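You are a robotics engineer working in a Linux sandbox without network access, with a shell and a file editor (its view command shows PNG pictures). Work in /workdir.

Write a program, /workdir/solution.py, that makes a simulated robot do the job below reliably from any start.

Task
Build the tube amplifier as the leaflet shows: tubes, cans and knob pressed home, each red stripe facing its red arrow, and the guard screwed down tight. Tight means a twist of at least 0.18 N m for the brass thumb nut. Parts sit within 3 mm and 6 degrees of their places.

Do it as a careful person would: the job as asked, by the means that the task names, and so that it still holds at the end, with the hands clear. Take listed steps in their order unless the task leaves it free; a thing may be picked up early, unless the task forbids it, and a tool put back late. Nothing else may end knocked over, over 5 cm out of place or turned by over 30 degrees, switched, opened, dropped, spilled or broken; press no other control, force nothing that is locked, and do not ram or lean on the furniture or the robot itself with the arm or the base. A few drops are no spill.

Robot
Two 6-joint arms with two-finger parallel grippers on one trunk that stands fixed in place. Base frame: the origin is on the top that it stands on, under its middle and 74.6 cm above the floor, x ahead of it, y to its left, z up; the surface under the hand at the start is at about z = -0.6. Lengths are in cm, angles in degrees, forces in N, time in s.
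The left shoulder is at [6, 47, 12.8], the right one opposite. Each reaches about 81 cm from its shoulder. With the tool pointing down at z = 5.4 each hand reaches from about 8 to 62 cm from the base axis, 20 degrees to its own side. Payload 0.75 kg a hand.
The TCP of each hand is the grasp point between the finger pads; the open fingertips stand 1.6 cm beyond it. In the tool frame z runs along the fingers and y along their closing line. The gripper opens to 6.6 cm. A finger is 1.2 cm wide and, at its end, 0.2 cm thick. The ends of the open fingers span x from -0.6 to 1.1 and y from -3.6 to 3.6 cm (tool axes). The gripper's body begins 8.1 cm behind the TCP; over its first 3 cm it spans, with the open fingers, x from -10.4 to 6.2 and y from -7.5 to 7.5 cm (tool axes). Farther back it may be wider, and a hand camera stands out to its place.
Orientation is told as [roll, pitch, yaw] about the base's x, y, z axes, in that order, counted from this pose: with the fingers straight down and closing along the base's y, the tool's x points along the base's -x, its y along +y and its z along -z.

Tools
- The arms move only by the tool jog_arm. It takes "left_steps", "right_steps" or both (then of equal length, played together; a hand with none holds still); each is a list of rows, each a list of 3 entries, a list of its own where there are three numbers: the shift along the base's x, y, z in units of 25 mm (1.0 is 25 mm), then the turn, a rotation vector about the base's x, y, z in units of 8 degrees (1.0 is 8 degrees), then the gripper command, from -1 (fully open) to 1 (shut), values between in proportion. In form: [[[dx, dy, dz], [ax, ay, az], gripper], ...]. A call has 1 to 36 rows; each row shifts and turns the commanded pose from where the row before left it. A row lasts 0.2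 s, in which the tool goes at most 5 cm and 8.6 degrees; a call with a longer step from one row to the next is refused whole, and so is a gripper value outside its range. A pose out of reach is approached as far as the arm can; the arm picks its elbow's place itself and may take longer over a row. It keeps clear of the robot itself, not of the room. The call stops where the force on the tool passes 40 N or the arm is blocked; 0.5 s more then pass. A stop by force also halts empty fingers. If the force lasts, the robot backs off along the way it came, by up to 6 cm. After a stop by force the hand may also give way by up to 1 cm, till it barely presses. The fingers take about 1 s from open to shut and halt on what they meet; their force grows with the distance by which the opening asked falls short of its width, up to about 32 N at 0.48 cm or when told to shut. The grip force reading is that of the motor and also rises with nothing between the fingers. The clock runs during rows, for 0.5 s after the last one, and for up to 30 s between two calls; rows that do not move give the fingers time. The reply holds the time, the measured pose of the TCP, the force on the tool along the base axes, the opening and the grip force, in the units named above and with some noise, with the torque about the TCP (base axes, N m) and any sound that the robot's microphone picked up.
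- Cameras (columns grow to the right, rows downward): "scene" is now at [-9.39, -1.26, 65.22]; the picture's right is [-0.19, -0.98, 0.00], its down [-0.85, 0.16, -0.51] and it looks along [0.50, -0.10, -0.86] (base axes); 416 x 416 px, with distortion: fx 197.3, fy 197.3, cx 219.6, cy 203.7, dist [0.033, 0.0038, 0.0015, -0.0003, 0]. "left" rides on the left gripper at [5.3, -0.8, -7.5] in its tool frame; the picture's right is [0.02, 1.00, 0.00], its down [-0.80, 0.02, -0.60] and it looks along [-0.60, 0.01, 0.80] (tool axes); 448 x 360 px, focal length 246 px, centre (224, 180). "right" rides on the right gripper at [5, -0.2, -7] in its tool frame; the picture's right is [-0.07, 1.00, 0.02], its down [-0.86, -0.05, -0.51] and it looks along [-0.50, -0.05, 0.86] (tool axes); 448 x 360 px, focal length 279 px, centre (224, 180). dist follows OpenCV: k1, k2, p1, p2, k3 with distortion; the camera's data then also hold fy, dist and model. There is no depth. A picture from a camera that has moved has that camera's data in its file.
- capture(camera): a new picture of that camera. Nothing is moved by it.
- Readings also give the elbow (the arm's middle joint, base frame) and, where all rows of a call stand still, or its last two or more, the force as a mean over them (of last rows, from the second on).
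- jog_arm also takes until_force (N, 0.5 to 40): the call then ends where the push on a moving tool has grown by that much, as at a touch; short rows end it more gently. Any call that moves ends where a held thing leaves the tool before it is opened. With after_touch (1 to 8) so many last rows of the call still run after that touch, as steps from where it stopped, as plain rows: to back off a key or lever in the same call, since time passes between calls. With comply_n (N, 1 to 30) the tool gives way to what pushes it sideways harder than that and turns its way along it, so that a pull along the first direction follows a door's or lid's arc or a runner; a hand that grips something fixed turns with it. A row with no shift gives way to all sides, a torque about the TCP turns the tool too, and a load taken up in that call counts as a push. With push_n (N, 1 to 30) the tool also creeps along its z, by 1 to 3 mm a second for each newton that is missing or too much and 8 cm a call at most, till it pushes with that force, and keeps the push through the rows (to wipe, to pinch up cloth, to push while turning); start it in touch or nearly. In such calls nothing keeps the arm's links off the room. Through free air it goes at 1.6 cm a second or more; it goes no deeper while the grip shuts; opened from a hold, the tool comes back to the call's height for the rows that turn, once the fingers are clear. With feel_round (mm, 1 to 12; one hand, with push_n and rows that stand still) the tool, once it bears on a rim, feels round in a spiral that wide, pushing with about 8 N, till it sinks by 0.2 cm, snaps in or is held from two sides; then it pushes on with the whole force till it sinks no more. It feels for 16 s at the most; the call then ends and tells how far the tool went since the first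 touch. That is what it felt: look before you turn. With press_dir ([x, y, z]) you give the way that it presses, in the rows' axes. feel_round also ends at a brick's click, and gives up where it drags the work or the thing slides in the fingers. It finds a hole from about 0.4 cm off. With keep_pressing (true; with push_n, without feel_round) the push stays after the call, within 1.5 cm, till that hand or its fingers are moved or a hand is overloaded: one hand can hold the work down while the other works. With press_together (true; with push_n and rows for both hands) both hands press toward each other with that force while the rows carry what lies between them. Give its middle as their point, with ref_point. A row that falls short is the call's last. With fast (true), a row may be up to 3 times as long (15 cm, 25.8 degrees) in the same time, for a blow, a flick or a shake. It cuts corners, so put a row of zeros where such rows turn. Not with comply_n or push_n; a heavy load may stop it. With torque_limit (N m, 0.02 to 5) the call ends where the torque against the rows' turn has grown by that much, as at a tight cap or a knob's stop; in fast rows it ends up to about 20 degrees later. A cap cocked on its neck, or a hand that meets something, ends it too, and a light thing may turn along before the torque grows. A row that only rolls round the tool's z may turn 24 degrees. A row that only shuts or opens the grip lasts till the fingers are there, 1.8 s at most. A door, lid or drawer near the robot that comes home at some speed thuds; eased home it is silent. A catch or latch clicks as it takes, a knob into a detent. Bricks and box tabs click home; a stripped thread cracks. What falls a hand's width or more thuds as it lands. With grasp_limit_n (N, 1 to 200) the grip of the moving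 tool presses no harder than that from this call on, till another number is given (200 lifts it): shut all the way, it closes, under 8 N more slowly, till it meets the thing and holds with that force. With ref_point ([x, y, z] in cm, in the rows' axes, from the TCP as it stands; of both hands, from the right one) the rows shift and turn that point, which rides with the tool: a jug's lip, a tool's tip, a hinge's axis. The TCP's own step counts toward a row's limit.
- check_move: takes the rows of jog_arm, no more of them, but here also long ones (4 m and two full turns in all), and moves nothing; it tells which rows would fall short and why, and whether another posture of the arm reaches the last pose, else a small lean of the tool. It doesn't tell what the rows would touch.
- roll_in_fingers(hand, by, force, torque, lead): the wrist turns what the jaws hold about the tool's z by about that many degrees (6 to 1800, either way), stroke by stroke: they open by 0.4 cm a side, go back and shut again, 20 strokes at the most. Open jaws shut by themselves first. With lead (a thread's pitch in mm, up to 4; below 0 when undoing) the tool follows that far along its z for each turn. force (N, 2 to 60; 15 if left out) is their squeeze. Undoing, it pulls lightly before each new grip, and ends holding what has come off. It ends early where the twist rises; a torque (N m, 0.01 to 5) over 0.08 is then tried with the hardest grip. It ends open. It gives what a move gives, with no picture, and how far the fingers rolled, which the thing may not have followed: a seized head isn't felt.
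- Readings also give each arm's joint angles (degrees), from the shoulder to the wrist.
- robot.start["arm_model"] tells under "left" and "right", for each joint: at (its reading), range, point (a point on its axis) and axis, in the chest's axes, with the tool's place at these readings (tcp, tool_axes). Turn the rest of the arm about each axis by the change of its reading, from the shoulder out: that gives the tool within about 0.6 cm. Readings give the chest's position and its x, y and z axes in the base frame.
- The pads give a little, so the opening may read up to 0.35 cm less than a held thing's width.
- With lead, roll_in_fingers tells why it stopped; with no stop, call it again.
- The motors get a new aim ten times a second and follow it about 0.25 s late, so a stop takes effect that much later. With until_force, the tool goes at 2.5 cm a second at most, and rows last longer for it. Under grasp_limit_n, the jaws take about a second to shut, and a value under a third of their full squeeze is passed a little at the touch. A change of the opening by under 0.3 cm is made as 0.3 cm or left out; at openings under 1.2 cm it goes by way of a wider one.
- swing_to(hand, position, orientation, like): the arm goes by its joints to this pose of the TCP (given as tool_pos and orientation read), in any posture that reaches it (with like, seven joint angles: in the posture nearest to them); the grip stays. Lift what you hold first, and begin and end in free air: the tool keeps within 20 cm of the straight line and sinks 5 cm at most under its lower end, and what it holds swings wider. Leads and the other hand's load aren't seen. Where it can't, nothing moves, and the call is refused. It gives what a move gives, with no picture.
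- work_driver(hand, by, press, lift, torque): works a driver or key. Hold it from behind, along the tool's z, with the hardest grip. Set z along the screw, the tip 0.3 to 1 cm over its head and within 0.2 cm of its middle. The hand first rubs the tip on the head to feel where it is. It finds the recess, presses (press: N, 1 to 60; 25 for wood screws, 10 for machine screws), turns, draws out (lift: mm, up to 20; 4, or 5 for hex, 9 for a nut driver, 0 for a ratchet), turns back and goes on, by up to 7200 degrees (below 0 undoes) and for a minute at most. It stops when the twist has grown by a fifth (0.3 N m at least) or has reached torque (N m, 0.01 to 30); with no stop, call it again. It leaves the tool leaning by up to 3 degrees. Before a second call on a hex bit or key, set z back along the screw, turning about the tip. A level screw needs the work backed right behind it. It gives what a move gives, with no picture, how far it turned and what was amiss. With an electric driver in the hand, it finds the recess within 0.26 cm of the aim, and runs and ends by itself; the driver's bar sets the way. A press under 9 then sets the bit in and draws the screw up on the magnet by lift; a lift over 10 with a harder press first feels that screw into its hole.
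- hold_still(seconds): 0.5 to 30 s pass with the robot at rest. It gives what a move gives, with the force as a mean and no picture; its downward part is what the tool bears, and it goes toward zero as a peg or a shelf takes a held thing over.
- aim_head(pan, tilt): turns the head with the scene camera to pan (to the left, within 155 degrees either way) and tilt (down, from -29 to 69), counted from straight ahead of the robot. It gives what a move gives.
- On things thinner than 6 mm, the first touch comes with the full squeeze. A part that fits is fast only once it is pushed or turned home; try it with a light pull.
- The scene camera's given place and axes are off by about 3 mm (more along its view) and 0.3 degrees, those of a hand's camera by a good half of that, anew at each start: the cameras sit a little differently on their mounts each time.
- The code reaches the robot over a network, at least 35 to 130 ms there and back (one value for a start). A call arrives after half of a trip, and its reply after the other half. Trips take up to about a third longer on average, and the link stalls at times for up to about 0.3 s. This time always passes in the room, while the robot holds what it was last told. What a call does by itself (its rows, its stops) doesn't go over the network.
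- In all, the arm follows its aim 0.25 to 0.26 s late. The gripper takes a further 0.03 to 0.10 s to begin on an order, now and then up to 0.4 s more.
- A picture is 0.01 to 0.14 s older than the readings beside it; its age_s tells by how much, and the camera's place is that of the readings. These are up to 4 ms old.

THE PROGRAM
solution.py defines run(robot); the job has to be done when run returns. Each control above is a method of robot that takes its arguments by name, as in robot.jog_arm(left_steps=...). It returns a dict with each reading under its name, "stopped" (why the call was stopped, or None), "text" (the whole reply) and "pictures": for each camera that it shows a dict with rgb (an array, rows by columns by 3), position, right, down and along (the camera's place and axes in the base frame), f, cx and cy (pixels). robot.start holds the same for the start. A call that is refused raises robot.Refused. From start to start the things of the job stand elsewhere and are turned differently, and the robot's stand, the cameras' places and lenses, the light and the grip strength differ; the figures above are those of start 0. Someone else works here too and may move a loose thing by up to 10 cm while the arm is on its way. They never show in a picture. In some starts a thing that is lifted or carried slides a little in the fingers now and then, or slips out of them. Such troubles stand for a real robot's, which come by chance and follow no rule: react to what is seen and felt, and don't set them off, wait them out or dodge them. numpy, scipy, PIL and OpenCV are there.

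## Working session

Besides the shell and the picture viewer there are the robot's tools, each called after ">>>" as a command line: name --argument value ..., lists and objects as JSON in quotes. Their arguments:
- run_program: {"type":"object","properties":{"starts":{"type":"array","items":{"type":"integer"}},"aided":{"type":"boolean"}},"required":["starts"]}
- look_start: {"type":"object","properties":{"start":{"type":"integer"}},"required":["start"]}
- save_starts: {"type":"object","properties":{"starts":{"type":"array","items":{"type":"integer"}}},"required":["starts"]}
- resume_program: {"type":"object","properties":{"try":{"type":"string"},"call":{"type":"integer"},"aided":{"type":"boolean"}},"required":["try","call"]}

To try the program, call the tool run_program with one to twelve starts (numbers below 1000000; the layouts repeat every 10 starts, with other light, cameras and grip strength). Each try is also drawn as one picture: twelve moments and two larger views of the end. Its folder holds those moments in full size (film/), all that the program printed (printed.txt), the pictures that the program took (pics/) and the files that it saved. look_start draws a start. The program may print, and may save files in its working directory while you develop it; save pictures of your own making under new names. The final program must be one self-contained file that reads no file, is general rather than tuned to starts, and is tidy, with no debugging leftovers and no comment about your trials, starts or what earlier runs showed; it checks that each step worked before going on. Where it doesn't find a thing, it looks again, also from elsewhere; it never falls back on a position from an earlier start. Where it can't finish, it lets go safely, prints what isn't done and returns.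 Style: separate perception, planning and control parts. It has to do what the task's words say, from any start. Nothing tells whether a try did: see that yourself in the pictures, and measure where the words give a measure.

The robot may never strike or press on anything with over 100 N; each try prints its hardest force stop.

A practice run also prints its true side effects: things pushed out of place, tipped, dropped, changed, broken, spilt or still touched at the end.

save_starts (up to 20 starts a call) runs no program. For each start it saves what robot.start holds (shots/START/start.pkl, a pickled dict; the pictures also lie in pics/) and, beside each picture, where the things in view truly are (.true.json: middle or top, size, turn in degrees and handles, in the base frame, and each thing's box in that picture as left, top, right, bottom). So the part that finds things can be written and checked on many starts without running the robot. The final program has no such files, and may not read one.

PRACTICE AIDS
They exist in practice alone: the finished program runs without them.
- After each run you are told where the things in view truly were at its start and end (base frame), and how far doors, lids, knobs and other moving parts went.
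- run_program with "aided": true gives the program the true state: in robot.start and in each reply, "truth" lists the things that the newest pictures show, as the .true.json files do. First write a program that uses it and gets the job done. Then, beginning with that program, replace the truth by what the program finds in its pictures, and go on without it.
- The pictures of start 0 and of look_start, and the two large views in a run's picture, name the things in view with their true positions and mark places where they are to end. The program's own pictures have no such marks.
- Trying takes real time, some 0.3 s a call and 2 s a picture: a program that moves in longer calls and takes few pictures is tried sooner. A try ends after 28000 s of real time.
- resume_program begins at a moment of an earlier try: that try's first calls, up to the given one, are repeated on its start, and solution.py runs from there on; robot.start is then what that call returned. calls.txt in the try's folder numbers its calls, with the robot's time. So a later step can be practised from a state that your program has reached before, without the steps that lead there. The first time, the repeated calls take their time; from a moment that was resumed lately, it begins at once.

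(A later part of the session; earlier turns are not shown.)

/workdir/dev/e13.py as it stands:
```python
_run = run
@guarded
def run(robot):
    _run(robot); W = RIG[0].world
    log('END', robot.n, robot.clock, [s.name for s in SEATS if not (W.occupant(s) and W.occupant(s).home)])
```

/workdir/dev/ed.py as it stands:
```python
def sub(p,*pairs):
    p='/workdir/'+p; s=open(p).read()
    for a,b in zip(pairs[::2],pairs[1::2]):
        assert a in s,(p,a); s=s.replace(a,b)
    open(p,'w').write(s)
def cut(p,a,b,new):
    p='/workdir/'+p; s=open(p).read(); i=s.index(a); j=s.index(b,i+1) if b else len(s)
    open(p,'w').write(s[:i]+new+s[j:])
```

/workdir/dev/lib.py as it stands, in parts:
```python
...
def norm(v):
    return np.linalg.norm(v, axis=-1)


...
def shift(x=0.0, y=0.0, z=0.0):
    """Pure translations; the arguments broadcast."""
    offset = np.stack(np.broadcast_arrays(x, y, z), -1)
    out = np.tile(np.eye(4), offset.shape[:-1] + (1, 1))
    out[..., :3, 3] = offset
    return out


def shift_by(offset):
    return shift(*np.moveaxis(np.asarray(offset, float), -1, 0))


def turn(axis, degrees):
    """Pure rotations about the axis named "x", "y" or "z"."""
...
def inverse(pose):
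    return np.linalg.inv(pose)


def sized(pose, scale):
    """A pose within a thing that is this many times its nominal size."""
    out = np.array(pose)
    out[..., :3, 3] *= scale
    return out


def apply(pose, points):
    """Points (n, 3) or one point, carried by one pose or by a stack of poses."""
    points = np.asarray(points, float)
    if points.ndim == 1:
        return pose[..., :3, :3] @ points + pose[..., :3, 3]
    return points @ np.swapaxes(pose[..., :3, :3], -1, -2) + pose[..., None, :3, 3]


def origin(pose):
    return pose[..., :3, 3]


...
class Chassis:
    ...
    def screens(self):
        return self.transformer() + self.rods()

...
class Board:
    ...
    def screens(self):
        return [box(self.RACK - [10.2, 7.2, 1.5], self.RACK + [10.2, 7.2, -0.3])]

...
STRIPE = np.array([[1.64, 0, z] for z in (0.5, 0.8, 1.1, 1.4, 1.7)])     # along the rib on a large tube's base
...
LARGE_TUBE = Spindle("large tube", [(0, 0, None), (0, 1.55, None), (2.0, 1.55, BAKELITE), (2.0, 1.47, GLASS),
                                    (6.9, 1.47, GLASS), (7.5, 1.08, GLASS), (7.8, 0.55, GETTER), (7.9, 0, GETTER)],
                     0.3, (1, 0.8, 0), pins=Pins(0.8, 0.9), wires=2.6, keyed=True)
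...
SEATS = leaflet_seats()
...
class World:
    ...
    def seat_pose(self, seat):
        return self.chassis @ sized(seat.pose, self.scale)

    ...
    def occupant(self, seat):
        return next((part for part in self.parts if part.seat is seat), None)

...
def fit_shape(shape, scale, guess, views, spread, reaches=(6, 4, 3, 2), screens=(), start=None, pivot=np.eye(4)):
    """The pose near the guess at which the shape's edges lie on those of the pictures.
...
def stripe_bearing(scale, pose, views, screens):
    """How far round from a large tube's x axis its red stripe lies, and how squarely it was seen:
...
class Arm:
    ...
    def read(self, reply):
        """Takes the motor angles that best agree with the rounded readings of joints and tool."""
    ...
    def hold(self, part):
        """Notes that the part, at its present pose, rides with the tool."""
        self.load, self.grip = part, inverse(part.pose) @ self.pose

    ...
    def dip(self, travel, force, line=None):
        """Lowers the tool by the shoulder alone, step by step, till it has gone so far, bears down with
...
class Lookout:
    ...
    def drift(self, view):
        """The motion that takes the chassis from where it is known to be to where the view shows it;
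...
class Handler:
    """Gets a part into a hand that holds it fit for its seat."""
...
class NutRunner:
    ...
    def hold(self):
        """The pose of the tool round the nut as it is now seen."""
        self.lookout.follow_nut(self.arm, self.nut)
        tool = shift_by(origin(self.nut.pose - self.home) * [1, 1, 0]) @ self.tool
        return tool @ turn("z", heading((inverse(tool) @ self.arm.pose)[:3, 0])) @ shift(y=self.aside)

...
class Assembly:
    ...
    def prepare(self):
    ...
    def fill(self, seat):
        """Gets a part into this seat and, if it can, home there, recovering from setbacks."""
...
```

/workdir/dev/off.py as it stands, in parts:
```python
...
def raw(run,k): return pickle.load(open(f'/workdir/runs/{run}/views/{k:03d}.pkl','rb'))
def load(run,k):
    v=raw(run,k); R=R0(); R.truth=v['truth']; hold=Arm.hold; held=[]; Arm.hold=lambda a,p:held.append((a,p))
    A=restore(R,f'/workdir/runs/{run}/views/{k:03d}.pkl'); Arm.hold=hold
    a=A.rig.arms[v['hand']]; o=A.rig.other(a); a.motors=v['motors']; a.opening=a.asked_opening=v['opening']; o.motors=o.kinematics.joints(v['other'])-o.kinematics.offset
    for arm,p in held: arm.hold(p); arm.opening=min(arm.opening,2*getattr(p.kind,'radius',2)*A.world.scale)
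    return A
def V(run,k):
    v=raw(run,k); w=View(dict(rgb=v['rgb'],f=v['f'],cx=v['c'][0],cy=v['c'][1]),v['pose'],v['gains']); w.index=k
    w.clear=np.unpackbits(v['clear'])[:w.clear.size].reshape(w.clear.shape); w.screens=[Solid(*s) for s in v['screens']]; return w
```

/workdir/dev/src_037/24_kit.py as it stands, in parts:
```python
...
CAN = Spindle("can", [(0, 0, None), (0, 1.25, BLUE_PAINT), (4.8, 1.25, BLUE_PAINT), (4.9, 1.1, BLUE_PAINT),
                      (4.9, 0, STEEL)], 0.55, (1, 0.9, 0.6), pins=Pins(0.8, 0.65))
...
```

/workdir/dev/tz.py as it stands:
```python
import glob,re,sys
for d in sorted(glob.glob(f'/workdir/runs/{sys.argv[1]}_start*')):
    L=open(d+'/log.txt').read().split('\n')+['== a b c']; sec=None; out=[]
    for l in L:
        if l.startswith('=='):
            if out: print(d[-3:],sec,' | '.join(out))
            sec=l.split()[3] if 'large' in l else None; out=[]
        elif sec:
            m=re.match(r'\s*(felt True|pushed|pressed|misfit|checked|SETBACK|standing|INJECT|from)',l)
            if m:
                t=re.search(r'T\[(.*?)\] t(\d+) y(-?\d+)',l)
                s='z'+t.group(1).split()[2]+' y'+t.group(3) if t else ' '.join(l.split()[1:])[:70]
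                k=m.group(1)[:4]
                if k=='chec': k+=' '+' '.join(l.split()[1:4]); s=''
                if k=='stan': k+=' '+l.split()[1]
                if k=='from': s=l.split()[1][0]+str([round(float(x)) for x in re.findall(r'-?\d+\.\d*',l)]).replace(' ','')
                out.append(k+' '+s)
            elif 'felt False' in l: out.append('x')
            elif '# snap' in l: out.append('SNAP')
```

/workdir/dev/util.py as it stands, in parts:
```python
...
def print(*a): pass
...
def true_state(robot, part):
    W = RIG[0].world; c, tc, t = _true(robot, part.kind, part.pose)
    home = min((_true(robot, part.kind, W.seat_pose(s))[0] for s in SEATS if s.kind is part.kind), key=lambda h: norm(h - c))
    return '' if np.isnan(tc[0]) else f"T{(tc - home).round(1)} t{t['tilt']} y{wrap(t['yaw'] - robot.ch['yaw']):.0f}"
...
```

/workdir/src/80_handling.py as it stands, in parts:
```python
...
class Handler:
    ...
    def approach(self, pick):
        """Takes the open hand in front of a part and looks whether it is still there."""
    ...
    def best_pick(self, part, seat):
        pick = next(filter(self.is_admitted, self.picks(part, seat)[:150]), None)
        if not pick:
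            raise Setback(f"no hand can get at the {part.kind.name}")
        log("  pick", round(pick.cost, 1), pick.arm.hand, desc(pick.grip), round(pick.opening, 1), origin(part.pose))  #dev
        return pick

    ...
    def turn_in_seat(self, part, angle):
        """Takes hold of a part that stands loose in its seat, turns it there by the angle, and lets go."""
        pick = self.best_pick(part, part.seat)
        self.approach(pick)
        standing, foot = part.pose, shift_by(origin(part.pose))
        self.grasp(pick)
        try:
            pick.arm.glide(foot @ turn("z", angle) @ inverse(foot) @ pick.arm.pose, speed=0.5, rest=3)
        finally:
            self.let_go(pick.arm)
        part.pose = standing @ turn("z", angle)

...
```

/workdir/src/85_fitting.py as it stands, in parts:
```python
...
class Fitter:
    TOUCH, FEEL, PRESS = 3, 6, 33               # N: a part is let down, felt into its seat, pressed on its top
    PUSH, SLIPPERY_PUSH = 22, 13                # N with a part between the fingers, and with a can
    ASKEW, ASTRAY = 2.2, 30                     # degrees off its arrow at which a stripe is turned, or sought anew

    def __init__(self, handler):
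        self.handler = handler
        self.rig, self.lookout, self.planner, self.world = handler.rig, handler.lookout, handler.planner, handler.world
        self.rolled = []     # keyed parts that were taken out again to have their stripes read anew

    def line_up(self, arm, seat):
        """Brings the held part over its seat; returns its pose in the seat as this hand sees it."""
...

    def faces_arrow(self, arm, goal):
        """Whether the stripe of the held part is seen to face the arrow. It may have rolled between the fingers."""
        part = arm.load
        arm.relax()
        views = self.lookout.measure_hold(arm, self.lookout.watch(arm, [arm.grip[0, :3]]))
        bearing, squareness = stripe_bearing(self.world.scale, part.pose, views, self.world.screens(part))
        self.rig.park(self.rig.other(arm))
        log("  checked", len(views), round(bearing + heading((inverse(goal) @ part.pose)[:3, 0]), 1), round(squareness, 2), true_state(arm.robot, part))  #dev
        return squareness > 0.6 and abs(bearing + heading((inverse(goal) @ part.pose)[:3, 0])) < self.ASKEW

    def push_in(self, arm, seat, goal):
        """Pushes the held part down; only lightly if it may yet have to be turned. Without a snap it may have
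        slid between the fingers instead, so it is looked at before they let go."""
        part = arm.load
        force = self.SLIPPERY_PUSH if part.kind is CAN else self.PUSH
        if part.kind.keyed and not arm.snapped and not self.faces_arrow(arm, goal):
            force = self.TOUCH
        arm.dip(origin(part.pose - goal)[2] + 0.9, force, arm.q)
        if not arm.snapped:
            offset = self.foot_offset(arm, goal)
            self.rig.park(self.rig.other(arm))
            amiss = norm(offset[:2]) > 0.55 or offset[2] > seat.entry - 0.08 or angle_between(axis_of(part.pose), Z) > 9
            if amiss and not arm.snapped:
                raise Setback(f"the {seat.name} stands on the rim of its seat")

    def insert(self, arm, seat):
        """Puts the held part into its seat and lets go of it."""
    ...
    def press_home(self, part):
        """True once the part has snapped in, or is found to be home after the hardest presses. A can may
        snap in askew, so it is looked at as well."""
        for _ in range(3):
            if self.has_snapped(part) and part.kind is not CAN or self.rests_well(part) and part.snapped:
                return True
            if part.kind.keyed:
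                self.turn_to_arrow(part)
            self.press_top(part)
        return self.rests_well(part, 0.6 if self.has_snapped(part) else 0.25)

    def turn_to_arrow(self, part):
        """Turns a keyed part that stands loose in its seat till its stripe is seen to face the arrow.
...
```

```bash
cd /workdir; cat build.sh; ./build.sh dev/util.py dev/e13.py; cat > /tmp/t1.py <<'E'
exec(open('/workdir/dev/off.py').read())
import glob
def log(*a): pass
res=[]
for d in sorted(glob.glob('/workdir/runs/047_*')):
    run=d.split('/')[-1]
    for k in range(25,len(glob.glob(d+'/views/*'))):
        v=raw(run,k)
        if not v['tag'].startswith('large'): continue
        seat=next(s for s in SEATS if s.name==v['tag']); place=v['chassis']@sized(seat.pose,v['scale'])
        if not any(p[2] and norm(origin(p[1]-place))<1 for p in v['parts']): continue
        e=(origin(v['pose'])-apply(place,v['scale']*STRIPE.mean(0)))@place[:3,:3]
        if not (norm(e)<17.5 and e[0]>6 and abs(e[1])<6): continue
        A=load(run,k); W=A.world; part=W.occupant(seat); w=V(run,k)
        t=float(true_state(A.rig.robot,part).split('y')[-1]); sc=W.screens(part)
        p0=shift(z=.15)@place; part.pose=p0
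        dr=A.lookout.drift(w); p1=p0 if dr is None else dr@p0
        p2=fit_shape(LARGE_TUBE,W.scale,p0,[w],[.15,.15,.03,.3,.3,.01],(6,4,3,2),sc).pose
        r=[stripe_bearing(W.scale,p,[w],sc)[0]-t for p in (p0,p1,p2)]
        res.append(r); print(run[-3:],k,t,np.round(r,1),apply(inverse(p0),origin(p1))[1].round(2),apply(inverse(p0),origin(p2))[1].round(2))
print(np.mean(res,0),np.std(res,0),np.abs(res).max(0))
E
python3 /tmp/t1.py; ./build.sh
```

```text
#!/bin/sh
# no arguments: the clean program; otherwise the debug lines stay and the given files are appended
cd /workdir
python3 - "$@" <<'PY'
import sys, glob
src=[open(f).read().strip('\n') for f in sorted(glob.glob('src/*.py'))]
text='\n\n\n'.join(src+[open(f).read().strip('\n') for f in sys.argv[1:]])+'\n'
if len(sys.argv)==1: text=''.join(l for l in text.splitlines(True) if not l.rstrip().endswith('#dev'))
open('solution.py','w').write(text)
open('dev/lib.py','w').write('\n\n\n'.join(src)+'\n')
compile(text,'solution.py','exec')
PY
100 50 6.0 [-0.3 -0.3 -0.4] 0.01 -0.02
100 52 1.0 [ 0.  -0.  -0.1] 0.0 -0.0
101 84 -7.0 [1.  1.  0.9] 0.01 0.03
101 86 -1.0 [0.2 0.  0.2] -0.0 0.03
102 84 -1.0 [-0.3 -0.2 -0.1] -0.05 -0.04
103 54 2.0 [0.7 0.6 0.6] 0.02 -0.0
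103 56 -1.0 [1.1 1.2 1. ] 0.02 0.05
103 81 -11.0 [1.6 1.3 1.3] 0.02 0.04
103 83 -1.0 [0.6 0.3 0.4] 0.03 0.02
104 53 -1.0 [-0.3 -0.  -0.3] -0.02 -0.02
104 80 7.0 [-0.5 -0.3 -0.5] -0.04 -0.04
104 82 1.0 [0.2 0.4 0.4] -0.06 -0.07
105 52 10.0 [-0.2 -0.2 -0.2] 0.02 -0.02
105 54 4.0 [0.2 0.2 0.1] 0.02 0.02
105 56 0.0 [-0.  -0.   0.2] 0.01 -0.01
105 80 2.0 [-0.1 -0.2 -0.1] 0.03 -0.0
105 82 0.0 [0.7 0.3 0.2] 0.03 0.02
105 84 -3.0 [-0.   0.  -0.2] 0.01 0.02
106 55 4.0 [0.7 0.8 0.5] 0.06 0.06
106 57 -1.0 [1.1 1.3 1.2] 0.03 0.04
107 47 -13.0 [1.5 1.5 1.6] 0.01 -0.01
107 49 -1.0 [1.  1.2 0.9] 0.02 0.04
107 73 12.0 [-0.2 -0.2 -0.2] -0.0 -0.01
107 75 -12.0 [1.  1.2 1.2] -0.03 -0.01
107 77 -6.0 [0.2 0.4 0.5] -0.03 -0.02
108 53 7.0 [0.5 0.7 0.4] 0.02 -0.01
108 55 0.0 [0.5 0.9 0.8] -0.01 -0.07
108 82 -11.0 [0.7 0.8 0.8] 0.0 0.01
108 84 -1.0 [ 0.1  0.1 -0.1] -0.01 -0.01
109 67 -12.0 [0.8 0.8 0.8] -0.01 -0.01
109 69 3.0 [-0.1 -0.1 -0.2] -0.02 -0.03
109 93 10.0 [-1.6 -1.  -1.1] -0.09 -0.09
109 95 -1.0 [-0.   0.3  0.3] -0.07 -0.08
[0.32 0.38 0.33] [0.64 0.59 0.59] [1.6  1.47 1.57]
```

```bash
cd /workdir; python3 - <<'E'
import sys; sys.path.insert(0,'/workdir/dev')
from ed import *
cut('src/85_fitting.py','    def faces_arrow(self','        if not arm.snapped:\n            offset = self.foot_offset','''    def push_in(self, arm, seat, goal):
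        """Pushes the held part down, unless it may yet have to be turned. Without a snap it may have slid
        between the fingers instead of going in, so it is looked at before they let go."""
        part = arm.load
        if not part.kind.keyed:
            arm.dip(origin(part.pose - goal)[2] + 0.9, self.SLIPPERY_PUSH if part.kind is CAN else self.PUSH, arm.q)
''')
sub('src/85_fitting.py','ASKEW, ASTRAY = 2.2, 30 ','ASKEW, ASTRAY = 2.5, 30 ',
'''            if part.kind.keyed:
                self.turn_to_arrow(part)
''','''            if part.kind.wires:     # a tube that is in its socket at all stands upright there
                part.pose = shift(z=0.15) @ self.world.seat_pose(part.seat)
            if part.kind.keyed:
                self.turn_to_arrow(part)
''')
sub('src/80_handling.py','''        pick = self.best_pick(part, part.seat)
        self.approach(pick)
        standing, foot = part.pose, shift_by(origin(part.pose))
''','''        pick, standing, foot = self.best_pick(part, part.seat), part.pose, shift_by(origin(part.pose))
        self.approach(pick)
''')
E
grep -n "keyed\|wires" src/20_shapes.py src/24_kit.py | head; sed -n '/def press_home/,/def as_seen/p' src/85_fitting.py; cat runs/037_start104/printed.txt runs/037_start109/printed.txt; for s in 100 101 102 103 105 106 107 110 111; do echo $s; cat runs/037_start$s/printed.txt; done
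```

```text
src/24_kit.py:129:    head. `wires` is the height at which copper shows through glass.
src/24_kit.py:132:    def __init__(self, name, profile, plainness, rests, pins=None, wires=None, bore=None, keyed=False):
src/24_kit.py:133:        self.name, self.profile, self.keyed = name, profile, keyed
src/24_kit.py:134:        self.plainness, self.doubt, self.rests = plainness, 0.13 if wires else 0.3, rests
src/24_kit.py:135:        self.pins, self.wires, self.bore = pins, wires, bore
src/24_kit.py:216:    pins = wires = keyed = squat = slender = None
src/24_kit.py:260:                     0.3, (1, 0.8, 0), pins=Pins(0.8, 0.9), wires=2.6, keyed=True)
src/24_kit.py:263:                     0.42, (1, 0.7, 0), pins=Pins(0.8, 0.62), wires=0.85)
    def press_home(self, part):
        """True once the part has snapped in, or is found to be home after the hardest presses. A can may
        snap in askew, so it is looked at as well."""
        for _ in range(3):
            if self.has_snapped(part) and part.kind is not CAN or self.rests_well(part) and part.snapped:
                return True
            if part.kind.wires:     # a tube that is in its socket at all stands upright there
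                part.pose = shift(z=0.15) @ self.world.seat_pose(part.seat)
            if part.kind.keyed:
                self.turn_to_arrow(part)
            self.press_top(part)
        return self.rests_well(part, 0.6 if self.has_snapped(part) else 0.25)

    def turn_to_arrow(self, part):
        """Turns a keyed part that stands loose in its seat till its stripe is seen to face the arrow.
        If the stripe is nowhere near there, the part is fitted anew, once."""
        for _ in range(4):
            error = self.lookout.stripe_error(part)
            log("  standing", round(error, 1), true_state(self.rig.robot, part))  #dev
            if not self.ASKEW < abs(error) < self.ASTRAY:
                break
            self.handler.turn_in_seat(part, -error)
        if abs(error) > self.ASTRAY and part not in self.rolled:
            self.rolled.append(part)
            part.seat = None
            raise Setback(f"the stripe of the {part.kind.name} does not face its arrow")

    def press_top(self, part):
        """Presses on the middle of a part's top with the fingertips, and brings it upright under the load."""
        _, _, arm, grip, opening = self.planner.pressing(part)
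        leaning = shift_by(self.world.scale * part.kind.length * axis_of(part.pose) * [1, 1, 0])
        tool = shift(z=0.4) @ self.world.seat_pose(part.seat) @ grip
        log("  top", arm.hand, desc(grip), origin(leaning))  #dev
        self.rig.park(self.rig.other(arm))
        arm.set_opening(opening)
        self.rig.reach(arm, tool @ shift(z=-2.0))
        tool = self.as_seen(arm, tool)
        arm.glide(arm.above(leaning @ tool, 0.9), speed=0.4, rest=3)
        arm.settle(arm.above(leaning @ tool, 0.9), FINGER[0, 0] * Z, tolerance=0.08)
        arm.dip(2.2, self.PUSH if part.snapped else self.PRESS, arm.posture(tool))
        height = origin(arm.pose - tool)[2] + 0.4
        part.pose = shift(z=height) @ self.world.seat_pose(part.seat)
        arm.back_off()
        log("  height", round(height, 2))  #dev
        if height < -0.6:
            raise Setback(f"the {part.seat.name} was not felt in its seat", part)
        log("  pressed", true_state(arm.robot, part))  #dev

    def as_seen(self, arm, tool):
can C2: the can has slipped from the left hand
pillar by V1: the left arm could not go straight to its goal
The amplifier is built.
thumb nut by V1: the fingers did not shut on the thumb nut by V1
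The amplifier is built.
100
The amplifier is built.
101
A view was left out: the right arm found no free way
The amplifier is built.
102
The amplifier is built.
103
The amplifier is built.
105
The amplifier is built.
106
The amplifier is built.
107
The amplifier is built.
110
The amplifier is built.
111
The amplifier is built.
```

```bash
cd /workdir; cat > dev/e23.py <<'E'
_find = Handler.find_stripe
_errs = []
def _wrong(self, arm):
    _find(self, arm); a = _errs.pop(0) if _errs else 0; log('INJECT', a)
    arm.load.pose = arm.load.pose @ turn('z', a); arm.hold(arm.load)
Handler.find_stripe = _wrong
@guarded
def run(robot):
    A = Assembly(robot); A.prepare()
    k = int(abs(origin(A.world.chassis)[1])) % 2
    for seat, a in zip(SEATS[2:4], ((50, -25), (20, 170))[k]): _errs[:] = [a]; A.fill(seat)
    log('END', robot.n, robot.clock)
E
./build.sh && python3 dev/lint.py; grep -n "stripe" dev/mock.py; ./build.sh dev/util.py dev/e23.py
```

```text
unused local skin 642 {'eye'}
3072 lines; over 120: 0 max 120
triple blanks []
45:def read_stripe(s,part,views):
47:    if not hasattr(part,'stripe'): part.stripe=RNG.uniform(-180,180)
48:    p=part.pose@turn('z',part.stripe); sq=max([unit((v.eye-origin(p))@p[:3,:2])[0] for v in views if v.sees(apply(p,STRIPE)).any()]+[0])
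49:    if sq>.2: part.pose,part.stripe,part.oriented=p,0,True
51:Lookout.read_stripe=read_stripe
```

>>> run_program --starts '[100,101,107,109]' --aided true

```text
start 100: the program ran to its end; ended at 2387 s after 1339 calls; force stops 2, the hardest at 40 N; side effects: wj amp big1 is still touched; picture: runs/048_start100/film.png
truly, at the start (base frame, cm): amplifier chassis middle [41.1, -12.3, 8.8], turned 102.0 degrees; guard pillar middle [47.3, -33.2, 5.5], turned -23.0 degrees; guard pillar middle [49.8, -38.2, 5.5], turned 105.0 degrees; tube guard middle [28.2, -37.3, 2.0], turned 92.0 degrees; large vacuum tube middle [45.4, 13.1, 1.9], turned 160.0 degrees; large vacuum tube middle [41.4, 25.6, 1.9], turned -1.0 degrees; small vacuum tube middle [23.5, 0.7, 1.4], turned -48.0 degrees; small vacuum tube middle [18.9, 14.1, 0.4], turned 175.0 degrees; capacitor can middle [48.6, 7.9, 1.6], turned 26.0 degrees; capacitor can middle [24.8, -8.6, 1.6], turned 79.0 degrees; brass thumb nut middle [24.0, -43.5, 1.2], turned -147.0 degrees; brass thumb nut middle [20.5, -14.8, 0.2], turned -1.0 degrees; volume knob middle [15.7, 18.8, 0.3], turned 43.0 degrees; amplifier project board middle [38.1, -10.8, 0.9], turned -88.0 degrees; amplifier leaflet middle [66.6, 5.3, 12.3], turned -90.0 degrees
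truly, at the end (base frame, cm): amplifier chassis middle [40.9, -12.3, 8.8], turned 102.0 degrees; guard pillar middle [47.1, -33.2, 5.5], turned -23.0 degrees; guard pillar middle [49.6, -38.1, 5.5], turned 105.0 degrees; tube guard middle [28.0, -37.3, 2.0], turned 92.0 degrees; large vacuum tube middle [39.8, -14.2, 7.7], turned 9.0 degrees; large vacuum tube middle [42.5, -14.4, 10.6], turned 90.0 degrees; small vacuum tube middle [24.0, -2.6, 1.4], turned -70.0 degrees; small vacuum tube middle [18.9, 14.1, 0.4], turned 175.0 degrees; capacitor can middle [24.7, -8.6, 1.6], turned 79.0 degrees; brass thumb nut middle [23.8, -43.5, 1.2], turned -147.0 degrees; brass thumb nut middle [20.5, -14.8, 0.2], turned -1.0 degrees; volume knob middle [15.7, 18.8, 0.3], turned 43.0 degrees; amplifier project board middle [38.0, -10.8, 0.9], turned -88.0 degrees; amplifier leaflet middle [66.6, 5.3, 12.3], turned -90.0 degrees

start 101: the program ran to its end; ended at 1446 s after 757 calls; force stops 0; side effects: none; picture: runs/048_start101/film.png
truly, at the start (base frame, cm): amplifier chassis middle [37.2, 10.9, 9.0], turned 156.0 degrees; guard pillar middle [41.0, -14.2, 5.7], turned 109.0 degrees; guard pillar middle [45.6, -18.6, 5.7], turned -167.0 degrees; tube guard middle [23.6, -18.2, 2.2], turned 90.0 degrees; large vacuum tube middle [42.3, 25.3, 2.1], turned 79.0 degrees; large vacuum tube middle [40.3, 43.5, 2.1], turned -29.0 degrees; small vacuum tube middle [14.5, 30.4, 0.6], turned 51.0 degrees; small vacuum tube middle [23.8, 23.6, 1.6], turned -83.0 degrees; capacitor can middle [38.5, 36.8, 1.8], turned -142.0 degrees; capacitor can middle [15.6, 25.8, 0.7], turned 139.0 degrees; brass thumb nut middle [14.9, -22.4, 0.3], turned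 -30.0 degrees; brass thumb nut middle [31.4, -19.8, 1.3], turned -70.0 degrees; volume knob middle [13.3, 10.2, 0.4], turned 10.0 degrees; duster middle [28.4, -47.8, 1.0], its own corners [[22.7, -45.7, 0.7], [23.2, -53.9, -0.4], [36.5, -41.2, -0.4], [31.3, -34.0, -0.2]], 32% lying open; amplifier project board middle [34.6, 8.2, 1.0], turned -90.0 degrees
truly, at the end (base frame, cm): amplifier chassis middle [37.2, 10.9, 9.0], turned 156.0 degrees; guard pillar middle [41.0, -14.2, 5.7], turned 109.0 degrees; guard pillar middle [45.6, -18.6, 5.7], turned -167.0 degrees; tube guard middle [23.6, -18.2, 2.2], turned 90.0 degrees; large vacuum tube middle [34.9, 12.5, 9.9], turned 156.0 degrees; large vacuum tube middle [40.0, 10.2, 9.9], turned 155.0 degrees; small vacuum tube middle [14.5, 30.4, 0.6], turned 51.0 degrees; small vacuum tube middle [23.8, 23.6, 1.6], turned -83.0 degrees; capacitor can middle [39.3, 37.5, 1.8], turned 38.0 degrees; capacitor can middle [15.6, 25.8, 0.7], turned 139.0 degrees; brass thumb nut middle [14.9, -22.4, 0.3], turned -30.0 degrees; brass thumb nut middle [31.4, -19.8, 1.3], turned -70.0 degrees; volume knob middle [13.3, 10.2, 0.4], turned 10.0 degrees; amplifier project board middle [34.6, 8.2, 1.0], turned -90.0 degrees; duster middle [28.4, -47.8, 1.0], its own corners [[22.7, -45.7, 0.7], [23.2, -53.9, -0.4], [36.5, -41.2, -0.4], [31.3, -34.0, -0.2]], 32% lying open; amplifier leaflet middle [63.8, 24.4, 13.5], turned -91.0 degrees

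start 107: the program ran to its end; ended at 976 s after 510 calls; force stops 0; side effects: none; picture: runs/048_start107/film.png
truly, at the start (base frame, cm): amplifier chassis middle [39.6, 7.5, 8.4], turned -88.0 degrees; guard pillar middle [46.5, -17.7, 5.3], turned -43.0 degrees; guard pillar middle [44.4, -21.4, 5.3], turned 165.0 degrees; tube guard middle [27.7, -18.6, 2.0], turned 91.0 degrees; large vacuum tube middle [44.7, 42.8, 1.8], turned -6.0 degrees; large vacuum tube middle [36.8, 31.6, 5.0], turned 45.0 degrees; small vacuum tube middle [12.0, 24.5, 0.5], turned 2.0 degrees; small vacuum tube middle [21.3, 5.5, 1.0], turned -142.0 degrees; capacitor can middle [44.2, 32.2, 1.6], turned -136.0 degrees; capacitor can middle [18.9, 9.8, 0.7], turned -129.0 degrees; brass thumb nut middle [18.4, -23.3, 0.3], turned 5.0 degrees; brass thumb nut middle [20.6, -5.0, 0.3], turned -40.0 degrees; volume knob middle [22.5, 41.9, 0.9], turned -41.0 degrees; amplifier project board middle [38.3, 5.6, 0.9], turned -91.0 degrees; purple band t-shirt middle [33.9, 65.1, 3.9], its own corners (two of the hem, then the upper outer ends) [[20.8, 65.3, 0.0], [34.7, 67.6, -0.3], [23.4, 53.0, -0.4], [26.0, 71.7, -0.4]], the middle of its top edge [46.6, 62.1, 0.0], 13% lying open; amplifier leaflet middle [68.2, 25.0, 12.7], turned -91.0 degrees
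truly, at the end (base frame, cm): amplifier chassis middle [39.6, 7.5, 8.4], turned -88.0 degrees; guard pillar middle [46.5, -17.7, 5.3], turned -43.0 degrees; guard pillar middle [44.4, -21.4, 5.3], turned 165.0 degrees; tube guard middle [27.7, -18.6, 2.0], turned 91.0 degrees; large vacuum tube middle [39.2, 4.8, 9.3], turned -89.0 degrees; large vacuum tube middle [39.0, 10.1, 9.3], turned -88.0 degrees; small vacuum tube middle [12.0, 24.5, 0.5], turned 2.0 degrees; small vacuum tube middle [21.2, 5.5, 1.0], turned -142.0 degrees; capacitor can middle [44.2, 32.2, 1.6], turned -136.0 degrees; capacitor can middle [18.9, 9.8, 0.7], turned -129.0 degrees; brass thumb nut middle [18.4, -23.3, 0.3], turned 5.0 degrees; brass thumb nut middle [20.6, -5.0, 0.3], turned -40.0 degrees; volume knob middle [22.5, 41.9, 0.9], turned -41.0 degrees; amplifier project board middle [38.3, 5.6, 0.9], turned -91.0 degrees; duster middle [31.6, -50.3, 1.0], its own corners [[25.8, -48.2, 0.7], [26.3, -56.4, -0.4], [39.7, -43.8, -0.4], [34.5, -36.6, -0.2]], 32% lying open; amplifier leaflet middle [68.2, 25.0, 12.7], turned -91.0 degrees

start 109: the program ran to its end; ended at 2992 s after 1468 calls; force stops 0; side effects: none; picture: runs/048_start109/film.png
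truly, at the start (base frame, cm): amplifier chassis middle [39.0, -3.4, 8.7], turned -91.0 degrees; guard pillar middle [44.2, -22.4, 5.6], turned 106.0 degrees; guard pillar middle [39.4, -28.9, 5.6], turned 22.0 degrees; tube guard middle [23.5, -26.3, 2.4], turned 62.0 degrees; large vacuum tube middle [36.9, 11.3, 2.2], turned -99.0 degrees; large vacuum tube middle [39.5, 25.4, 2.2], turned 173.0 degrees; small vacuum tube middle [22.9, 7.2, 1.8], turned -15.0 degrees; small vacuum tube middle [17.0, 6.5, 0.9], turned -78.0 degrees; capacitor can middle [43.3, 16.7, 2.0], turned 149.0 degrees; capacitor can middle [18.5, 24.7, 1.1], turned -165.0 degrees; brass thumb nut middle [27.4, -32.4, 1.6], turned 9.0 degrees; brass thumb nut middle [12.8, -29.9, 0.6], turned 105.0 degrees; volume knob middle [16.5, 15.3, 0.7], turned -159.0 degrees; amplifier project board middle [35.1, -2.0, 1.3], turned -93.0 degrees; amplifier leaflet middle [63.9, 13.3, 12.6], turned -95.0 degrees
truly, at the end (base frame, cm): amplifier chassis middle [39.1, -3.4, 8.7], turned -91.0 degrees; guard pillar middle [44.2, -22.4, 5.6], turned 106.0 degrees; guard pillar middle [39.4, -28.9, 5.6], turned 22.0 degrees; tube guard middle [23.6, -26.3, 2.4], turned 62.0 degrees; large vacuum tube middle [38.5, -6.0, 9.7], turned 100.0 degrees; large vacuum tube middle [38.6, -0.8, 9.6], turned -91.0 degrees; small vacuum tube middle [22.9, 7.2, 1.8], turned -15.0 degrees; small vacuum tube middle [17.0, 6.5, 0.9], turned -78.0 degrees; capacitor can middle [43.4, 16.7, 2.0], turned 149.0 degrees; capacitor can middle [18.5, 24.7, 1.1], turned -165.0 degrees; brass thumb nut middle [27.4, -32.4, 1.6], turned 9.0 degrees; brass thumb nut middle [12.8, -29.9, 0.6], turned 105.0 degrees; volume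 knob middle [16.5, 15.3, 0.7], turned -159.0 degrees; purple band t-shirt middle [31.8, 56.8, 4.2], its own corners (two of the hem, then the upper outer ends) [[18.8, 57.4, 0.3], [32.7, 59.2, 0.1], [21.0, 45.0, 0.0], [24.2, 63.6, 0.0]], the middle of its top edge [44.5, 53.3, 0.4], 13% lying open; duster middle [25.4, -58.9, 1.1], its own corners [[15.9, -57.8, 1.4], [20.2, -64.4, -0.1], [33.8, -52.4, -0.1], [28.9, -45.0, 0.1]], 33% lying open
```

```bash
cd /workdir; ./build.sh; python3 dev/tz.py 048
```

```text
100 V2 INJE 50 | felt z0.2 y-50 | push z0.2 y-49 | misf z0.2 y-49 | from r[8,-2,14] | stan -47.3 z0.2 y-49 | SETB 210 18 the stripe of the large tube does not face its arrow ['secure', | SETB 343 46 the stripe of the large tube in the right hand could not be rea | INJE 0 | felt z1.3 y-29 | push z1.3 y-29 | misf z-1.9 y-78 | from r[8,-2,14] | from l[9,11,14] | stan 180.0 z-1.9 y-78 | SETB 496 69 the stripe of the large tube does not face its arrow ['secure', | INJE 0 | x | x | x | x | x | x | x | x | x | x | x | x | x | x | x | x | SETB 812 95 the large tube V2 did not go in ['insert', 'enter'] | INJE 0 | x | x | x | x | x | x | x | x | felt z0.9 y8 | SETB 1053 118 the right arm could not go straight to its goal ['insert', 'g | INJE 0 | x | x | x | x | x | x | x | x | x | x | x | x | x | x | x | x | SETB 1339 141 the large tube V2 did not go in ['insert', 'enter']
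101 V2 INJE 50 | felt z0.2 y-51 | push z0.2 y-51 | misf z0.2 y-51 | from l[11,-1,11] | stan -48.9 z0.2 y-51 | SETB 231 25 the stripe of the large tube does not face its arrow ['secure', | INJE 0 | felt z0.9 y9 | SETB 373 50 the large tube V2 stands on the rim of its seat ['insert', 'pus | INJE 0 | felt z0.4 y-2 | push z0.4 y-2 | misf z0.2 y-1 | from l[11,-1,11] | stan 0.2 z0.2 y-1 | SNAP | pres z-0. y-1
101 V3 INJE -25 | felt z0.3 y26 | push z0.4 y26 | misf z0.2 y28 | from l[11,-1,11] | stan 27.3 z0.2 y28 | from l[11,-1,11] | stan -0.2 z0.2 y0 | SNAP | pres z-0. y0
107 V2 INJE 20 | felt z0.1 y-24 | push z0.1 y-24 | misf z0.1 y-24 | from l[11,0,11] | stan -22.6 z0.1 y-24 | from l[11,0,11] | stan 1.3 z0.1 y0 | SNAP | pres z0. y0
107 V3 INJE 170 | INJE 0 | INJE 0 | felt z0.2 y0 | push z0.1 y-1 | misf z0.1 y-1 | from l[11,0,11] | stan -0.0 z0.1 y-1 | SNAP | pres z0. y-1
109 V2 INJE 20 | INJE 0 | felt z0.3 y-6 | push z0.4 y-6 | misf z0.2 y-6 | from r[11,0,11] | stan -5.9 z0.2 y-6 | from r[11,0,11] | stan 0.3 z0.2 y0 | SNAP | pres z0.1 y0
109 V3 INJE 170 | felt z0.2 y-169 | push z0.2 y-169 | misf z0.2 y-169 | from r[11,0,11] | from l[11,0,12] | stan 180.0 z0.2 y-169 | SETB 454 59 the stripe of the large tube does not face its arrow ['secure', | SETB 642 66 no large tube was found ['bring', 'pick_up', 'choose'] | SETB 847 74 no large tube was found ['bring', 'pick_up', 'choose'] | SETB 1047 80 no large tube was found ['bring', 'pick_up', 'choose'] | SETB 1239 86 no large tube was found ['bring', 'pick_up', 'choose'] | SETB 1468 90 no large tube was found ['bring', 'pick_up', 'choose']
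```

```bash
cd /workdir; awk '/SETBACK 210/{f=1} f' runs/048_start100/log.txt | grep -v "dip\|chassis\|^   #\|stripe\|  at \|hover" | cut -c1-175 | head -64
```

```text
  confirm 0.0 [0.08 0.09 0.35] 10
  search [(0.32, [46.0, 16.7, 2.3]), (0.52, [30.9, -1.7, 1.7])]
  confirm 0.17 [-1.94 -9.19 -1.17] 174
  pick 4.0 left 106@[0.0,0.0,5.9] 5.1 [44.06  7.53  1.1 ]
  take: off [ 0.01 -0.04  0.01 -0.65 -0.02  2.03] 0.35
  shut 2.73 33.4
  seating cost inf
  pass 3.5 0@[0.0,0.0,5.9] [18.62 -7.65 12.35]
    hold 58 [-0. -0.  0.  0. -0. -0.] 0.0 0.03 0.01 0.15 2 err [ 2.2 -0.  -0.7 -5.2] [ 2.2 -0.  -0.7 -5.2]
  take: off [ 0.04 -0.19 -0.   -0.05  0.07  0.03] 0.0
  shut 2.77 32.8
    hold 61 [ 0.02 -0.   -0.15  0.    0.31  0.  ] 0.13 0.01 0.11 0.17 2 err [ -0.1  -0.1   2.4 -82.5] [ -0.1  -0.1   2.3 -82.4]
    hold 63 [ 0.25 -0.09  0.04  0.41 -6.13 -0.07] 0.0 0.0 0.1 0.19 2 err [ -0.   -0.    2.1 -90.2] [  0.   -0.1   2.2 -93.1]
    hold 65 [-0.12  0.09 -0.48 -0.41 -0.1  -0.06] 0.13 0.01 0.09 0.17 2 err [  0.1  -0.1   2.2 -83.8] [ -0.    0.    1.8 -83.6]
    hold 67 [ 0.  0.  0.  0.  0. -0.] 0.11 0.0 0.38 0.0 2 err [  0.   -0.    1.8 -85.2] [  0.   -0.    1.8 -85.2]
    hold 69 [ 0.21 -0.05  0.08  0.27 -1.29  0.01] 0.0 0.15 0.08 0.16 2 err [ -0.1  -0.    1.8 -65.6] [  0.1  -0.1   1.9 -66.9]
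    hold 71 [ 0.  0.  0. -0.  0.  0.] 0.0 0.12 0.08 0.21 2 err [  0.1  -0.1   1.8 -72.9] [  0.1  -0.1   1.8 -72.9]
    hold 73 [-0.14  0.01  0.42  0.07  0.26  0.01] 0.18 0.2 0.58 0.0 2 err [  0.1  -0.    1.8 -84.3] [ -0.   -0.    2.2 -84. ]
    hold 75 [ 0.15  0.04  0.09 -0.34 -0.13 -0.04] 0.16 0.07 0.21 0.09 2 err [ -0.1  -0.    2.2 -70.6] [  0.1   0.    2.3 -70.3]
    hold 77 [-0.11 -0.04 -0.07  0.25  0.38 -0.  ] 0.04 0.21 0.04 0.16 2 err [  0.1  -0.    2.4 -42.1] [  0.   -0.1   2.3 -41.8]
    hold 79 [-0.02 -0.01 -0.03  0.09 -0.23  0.01] 0.03 0.34 0.09 0.27 2 err [  0.1  -0.1   2.3 -72.2] [  0.   -0.1   2.3 -72.3]
  set down [17.   4.   0.2]
  confirm 0.0 [ 0.38 -1.79  0.48] 24
  search [(0.52, [30.9, -1.7, 1.7]), (1.05, [24.0, 1.9, 2.6])]
  confirm 0.71 [-0.12  0.14  0.35] 5
  pick 4.3 left 90@[-0.7,-0.2,1.0] 5.1 [23.87  2.02  2.92]
  take: off [ 0.05  0.01  0.03 -0.1  -0.08  0.27] 0.88
  shut 3.0 33.0
  seating cost inf
  pass 3.0 0@[0.0,0.0,5.9] [18.44 -7.72 12.07]
    hold 90 [ 0.03  0.01  0.08 -0.    0.19  0.06] 0.12 0.36 0.29 0.47 2 err [ 0.1 -0.   0.2  6.2] [ 0.1 -0.   0.3  6.3]
  take: off [ 0.47 -0.17  0.16 -0.35 -0.18  0.62] 0.17
  shut 2.69 32.6
    hold 93 [-0.01  0.   -0.19  0.06 -6.64 -0.  ] 0.47 0.2 0.77 0.37 2 err [ 0.2 -0.   0.2  1.2] [-0.1 -0.   0.   1.6]
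    hold 95 [-0.05 -0.01  0.02 -0.12  0.6  -0.01] 0.83 0.34 0.83 0.36 2 err [-0.1  0.   0.  -1.7] [-0.1  0.   0.  -1.2]
    readings [0.]
    hold 97 [ 0.11  0.01 -0.18  0.06  0.85  0.01] 0.79 0.1 0.79 0.08 2 err [-0.1 -0.   0.  -0.9] [ 0.  -0.  -0.1 -1.4]
    readings [-2.48  0.  ]
INJECT 0
    hold 99 [-0.05  0.02  0.1  -0.05 -0.41 -0.01] 0.73 0.16 0.75 0.16 2 err [ 0.  -0.  -0.2 -1.1] [-0.   0.  -0.1 -1.2]
  seating cost 0.5
  rim [ 0.47  0.39 -0.25] T[-0.   1.7  0.9] t65 y-30
  felt True [-0.09 -0.28  0.19] T[-0.6  1.   1.3] t65 y-29
    hold 102 [ 0.  0.  0.  0. -0.  0.] 0.0 0.0 0.0 0.08 2 err [ -1.5  -0.    1.  -63.1] [ -1.5  -0.    1.  -63.1]
  pushed [-0.1  -0.41  0.17] T[-0.6  0.9  1.3] t64 y-29
  released T[-0.2 -0.3 -1.9] t93 y-78
  confirm 0.0 [-0.39 -0.13  0.16] 11
  misfit [0. 0. 0.] T[-0.2 -0.3 -1.9] t93 y-78
    from right [ 7.94 -1.54 13.97]
    from left [ 9.38 10.55 14.47]
  standing 180.0 T[-0.2 -0.3 -1.9] t93 y-78
  confirm 0.0 [-0.76 -0.02 -0.02] 15
  search [(0.52, [30.9, -1.7, 1.7]), (0.58, [39.8, -18.8, 7.0])]
  confirm 0.38 [-0.02  0.07  0.07] 5
  pick 10.1 right 90@[-0.7,-0.2,5.9] 3.6 [ 39.73 -18.68   7.08]
  take: off [-0.05 -0.11 -0.04 -0.28 -0.01  0.88] 1.52
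  shut 2.69 32.8
  seating cost inf
  pass 5.0 90@[-0.1,0.1,1.0] [34.12 13.32  8.5 ]
    hold 117 [ 0.23 -0.02 -0.47 -0.02 -6.4  -0.03] 0.65 0.28 1.03 0.51 2 err [-0.1 -0.   0.2  2.7] [ 0.1 -0.1  0.  -0.2]
  take: off [ 0.14 -0.03  0.05  0.2  -0.09 -0.57] 0.74
  shut 3.0 33.3
  seating cost inf
  pass 3.0 0@[0.0,0.0,5.9] [27.28  2.3  11.89]
```

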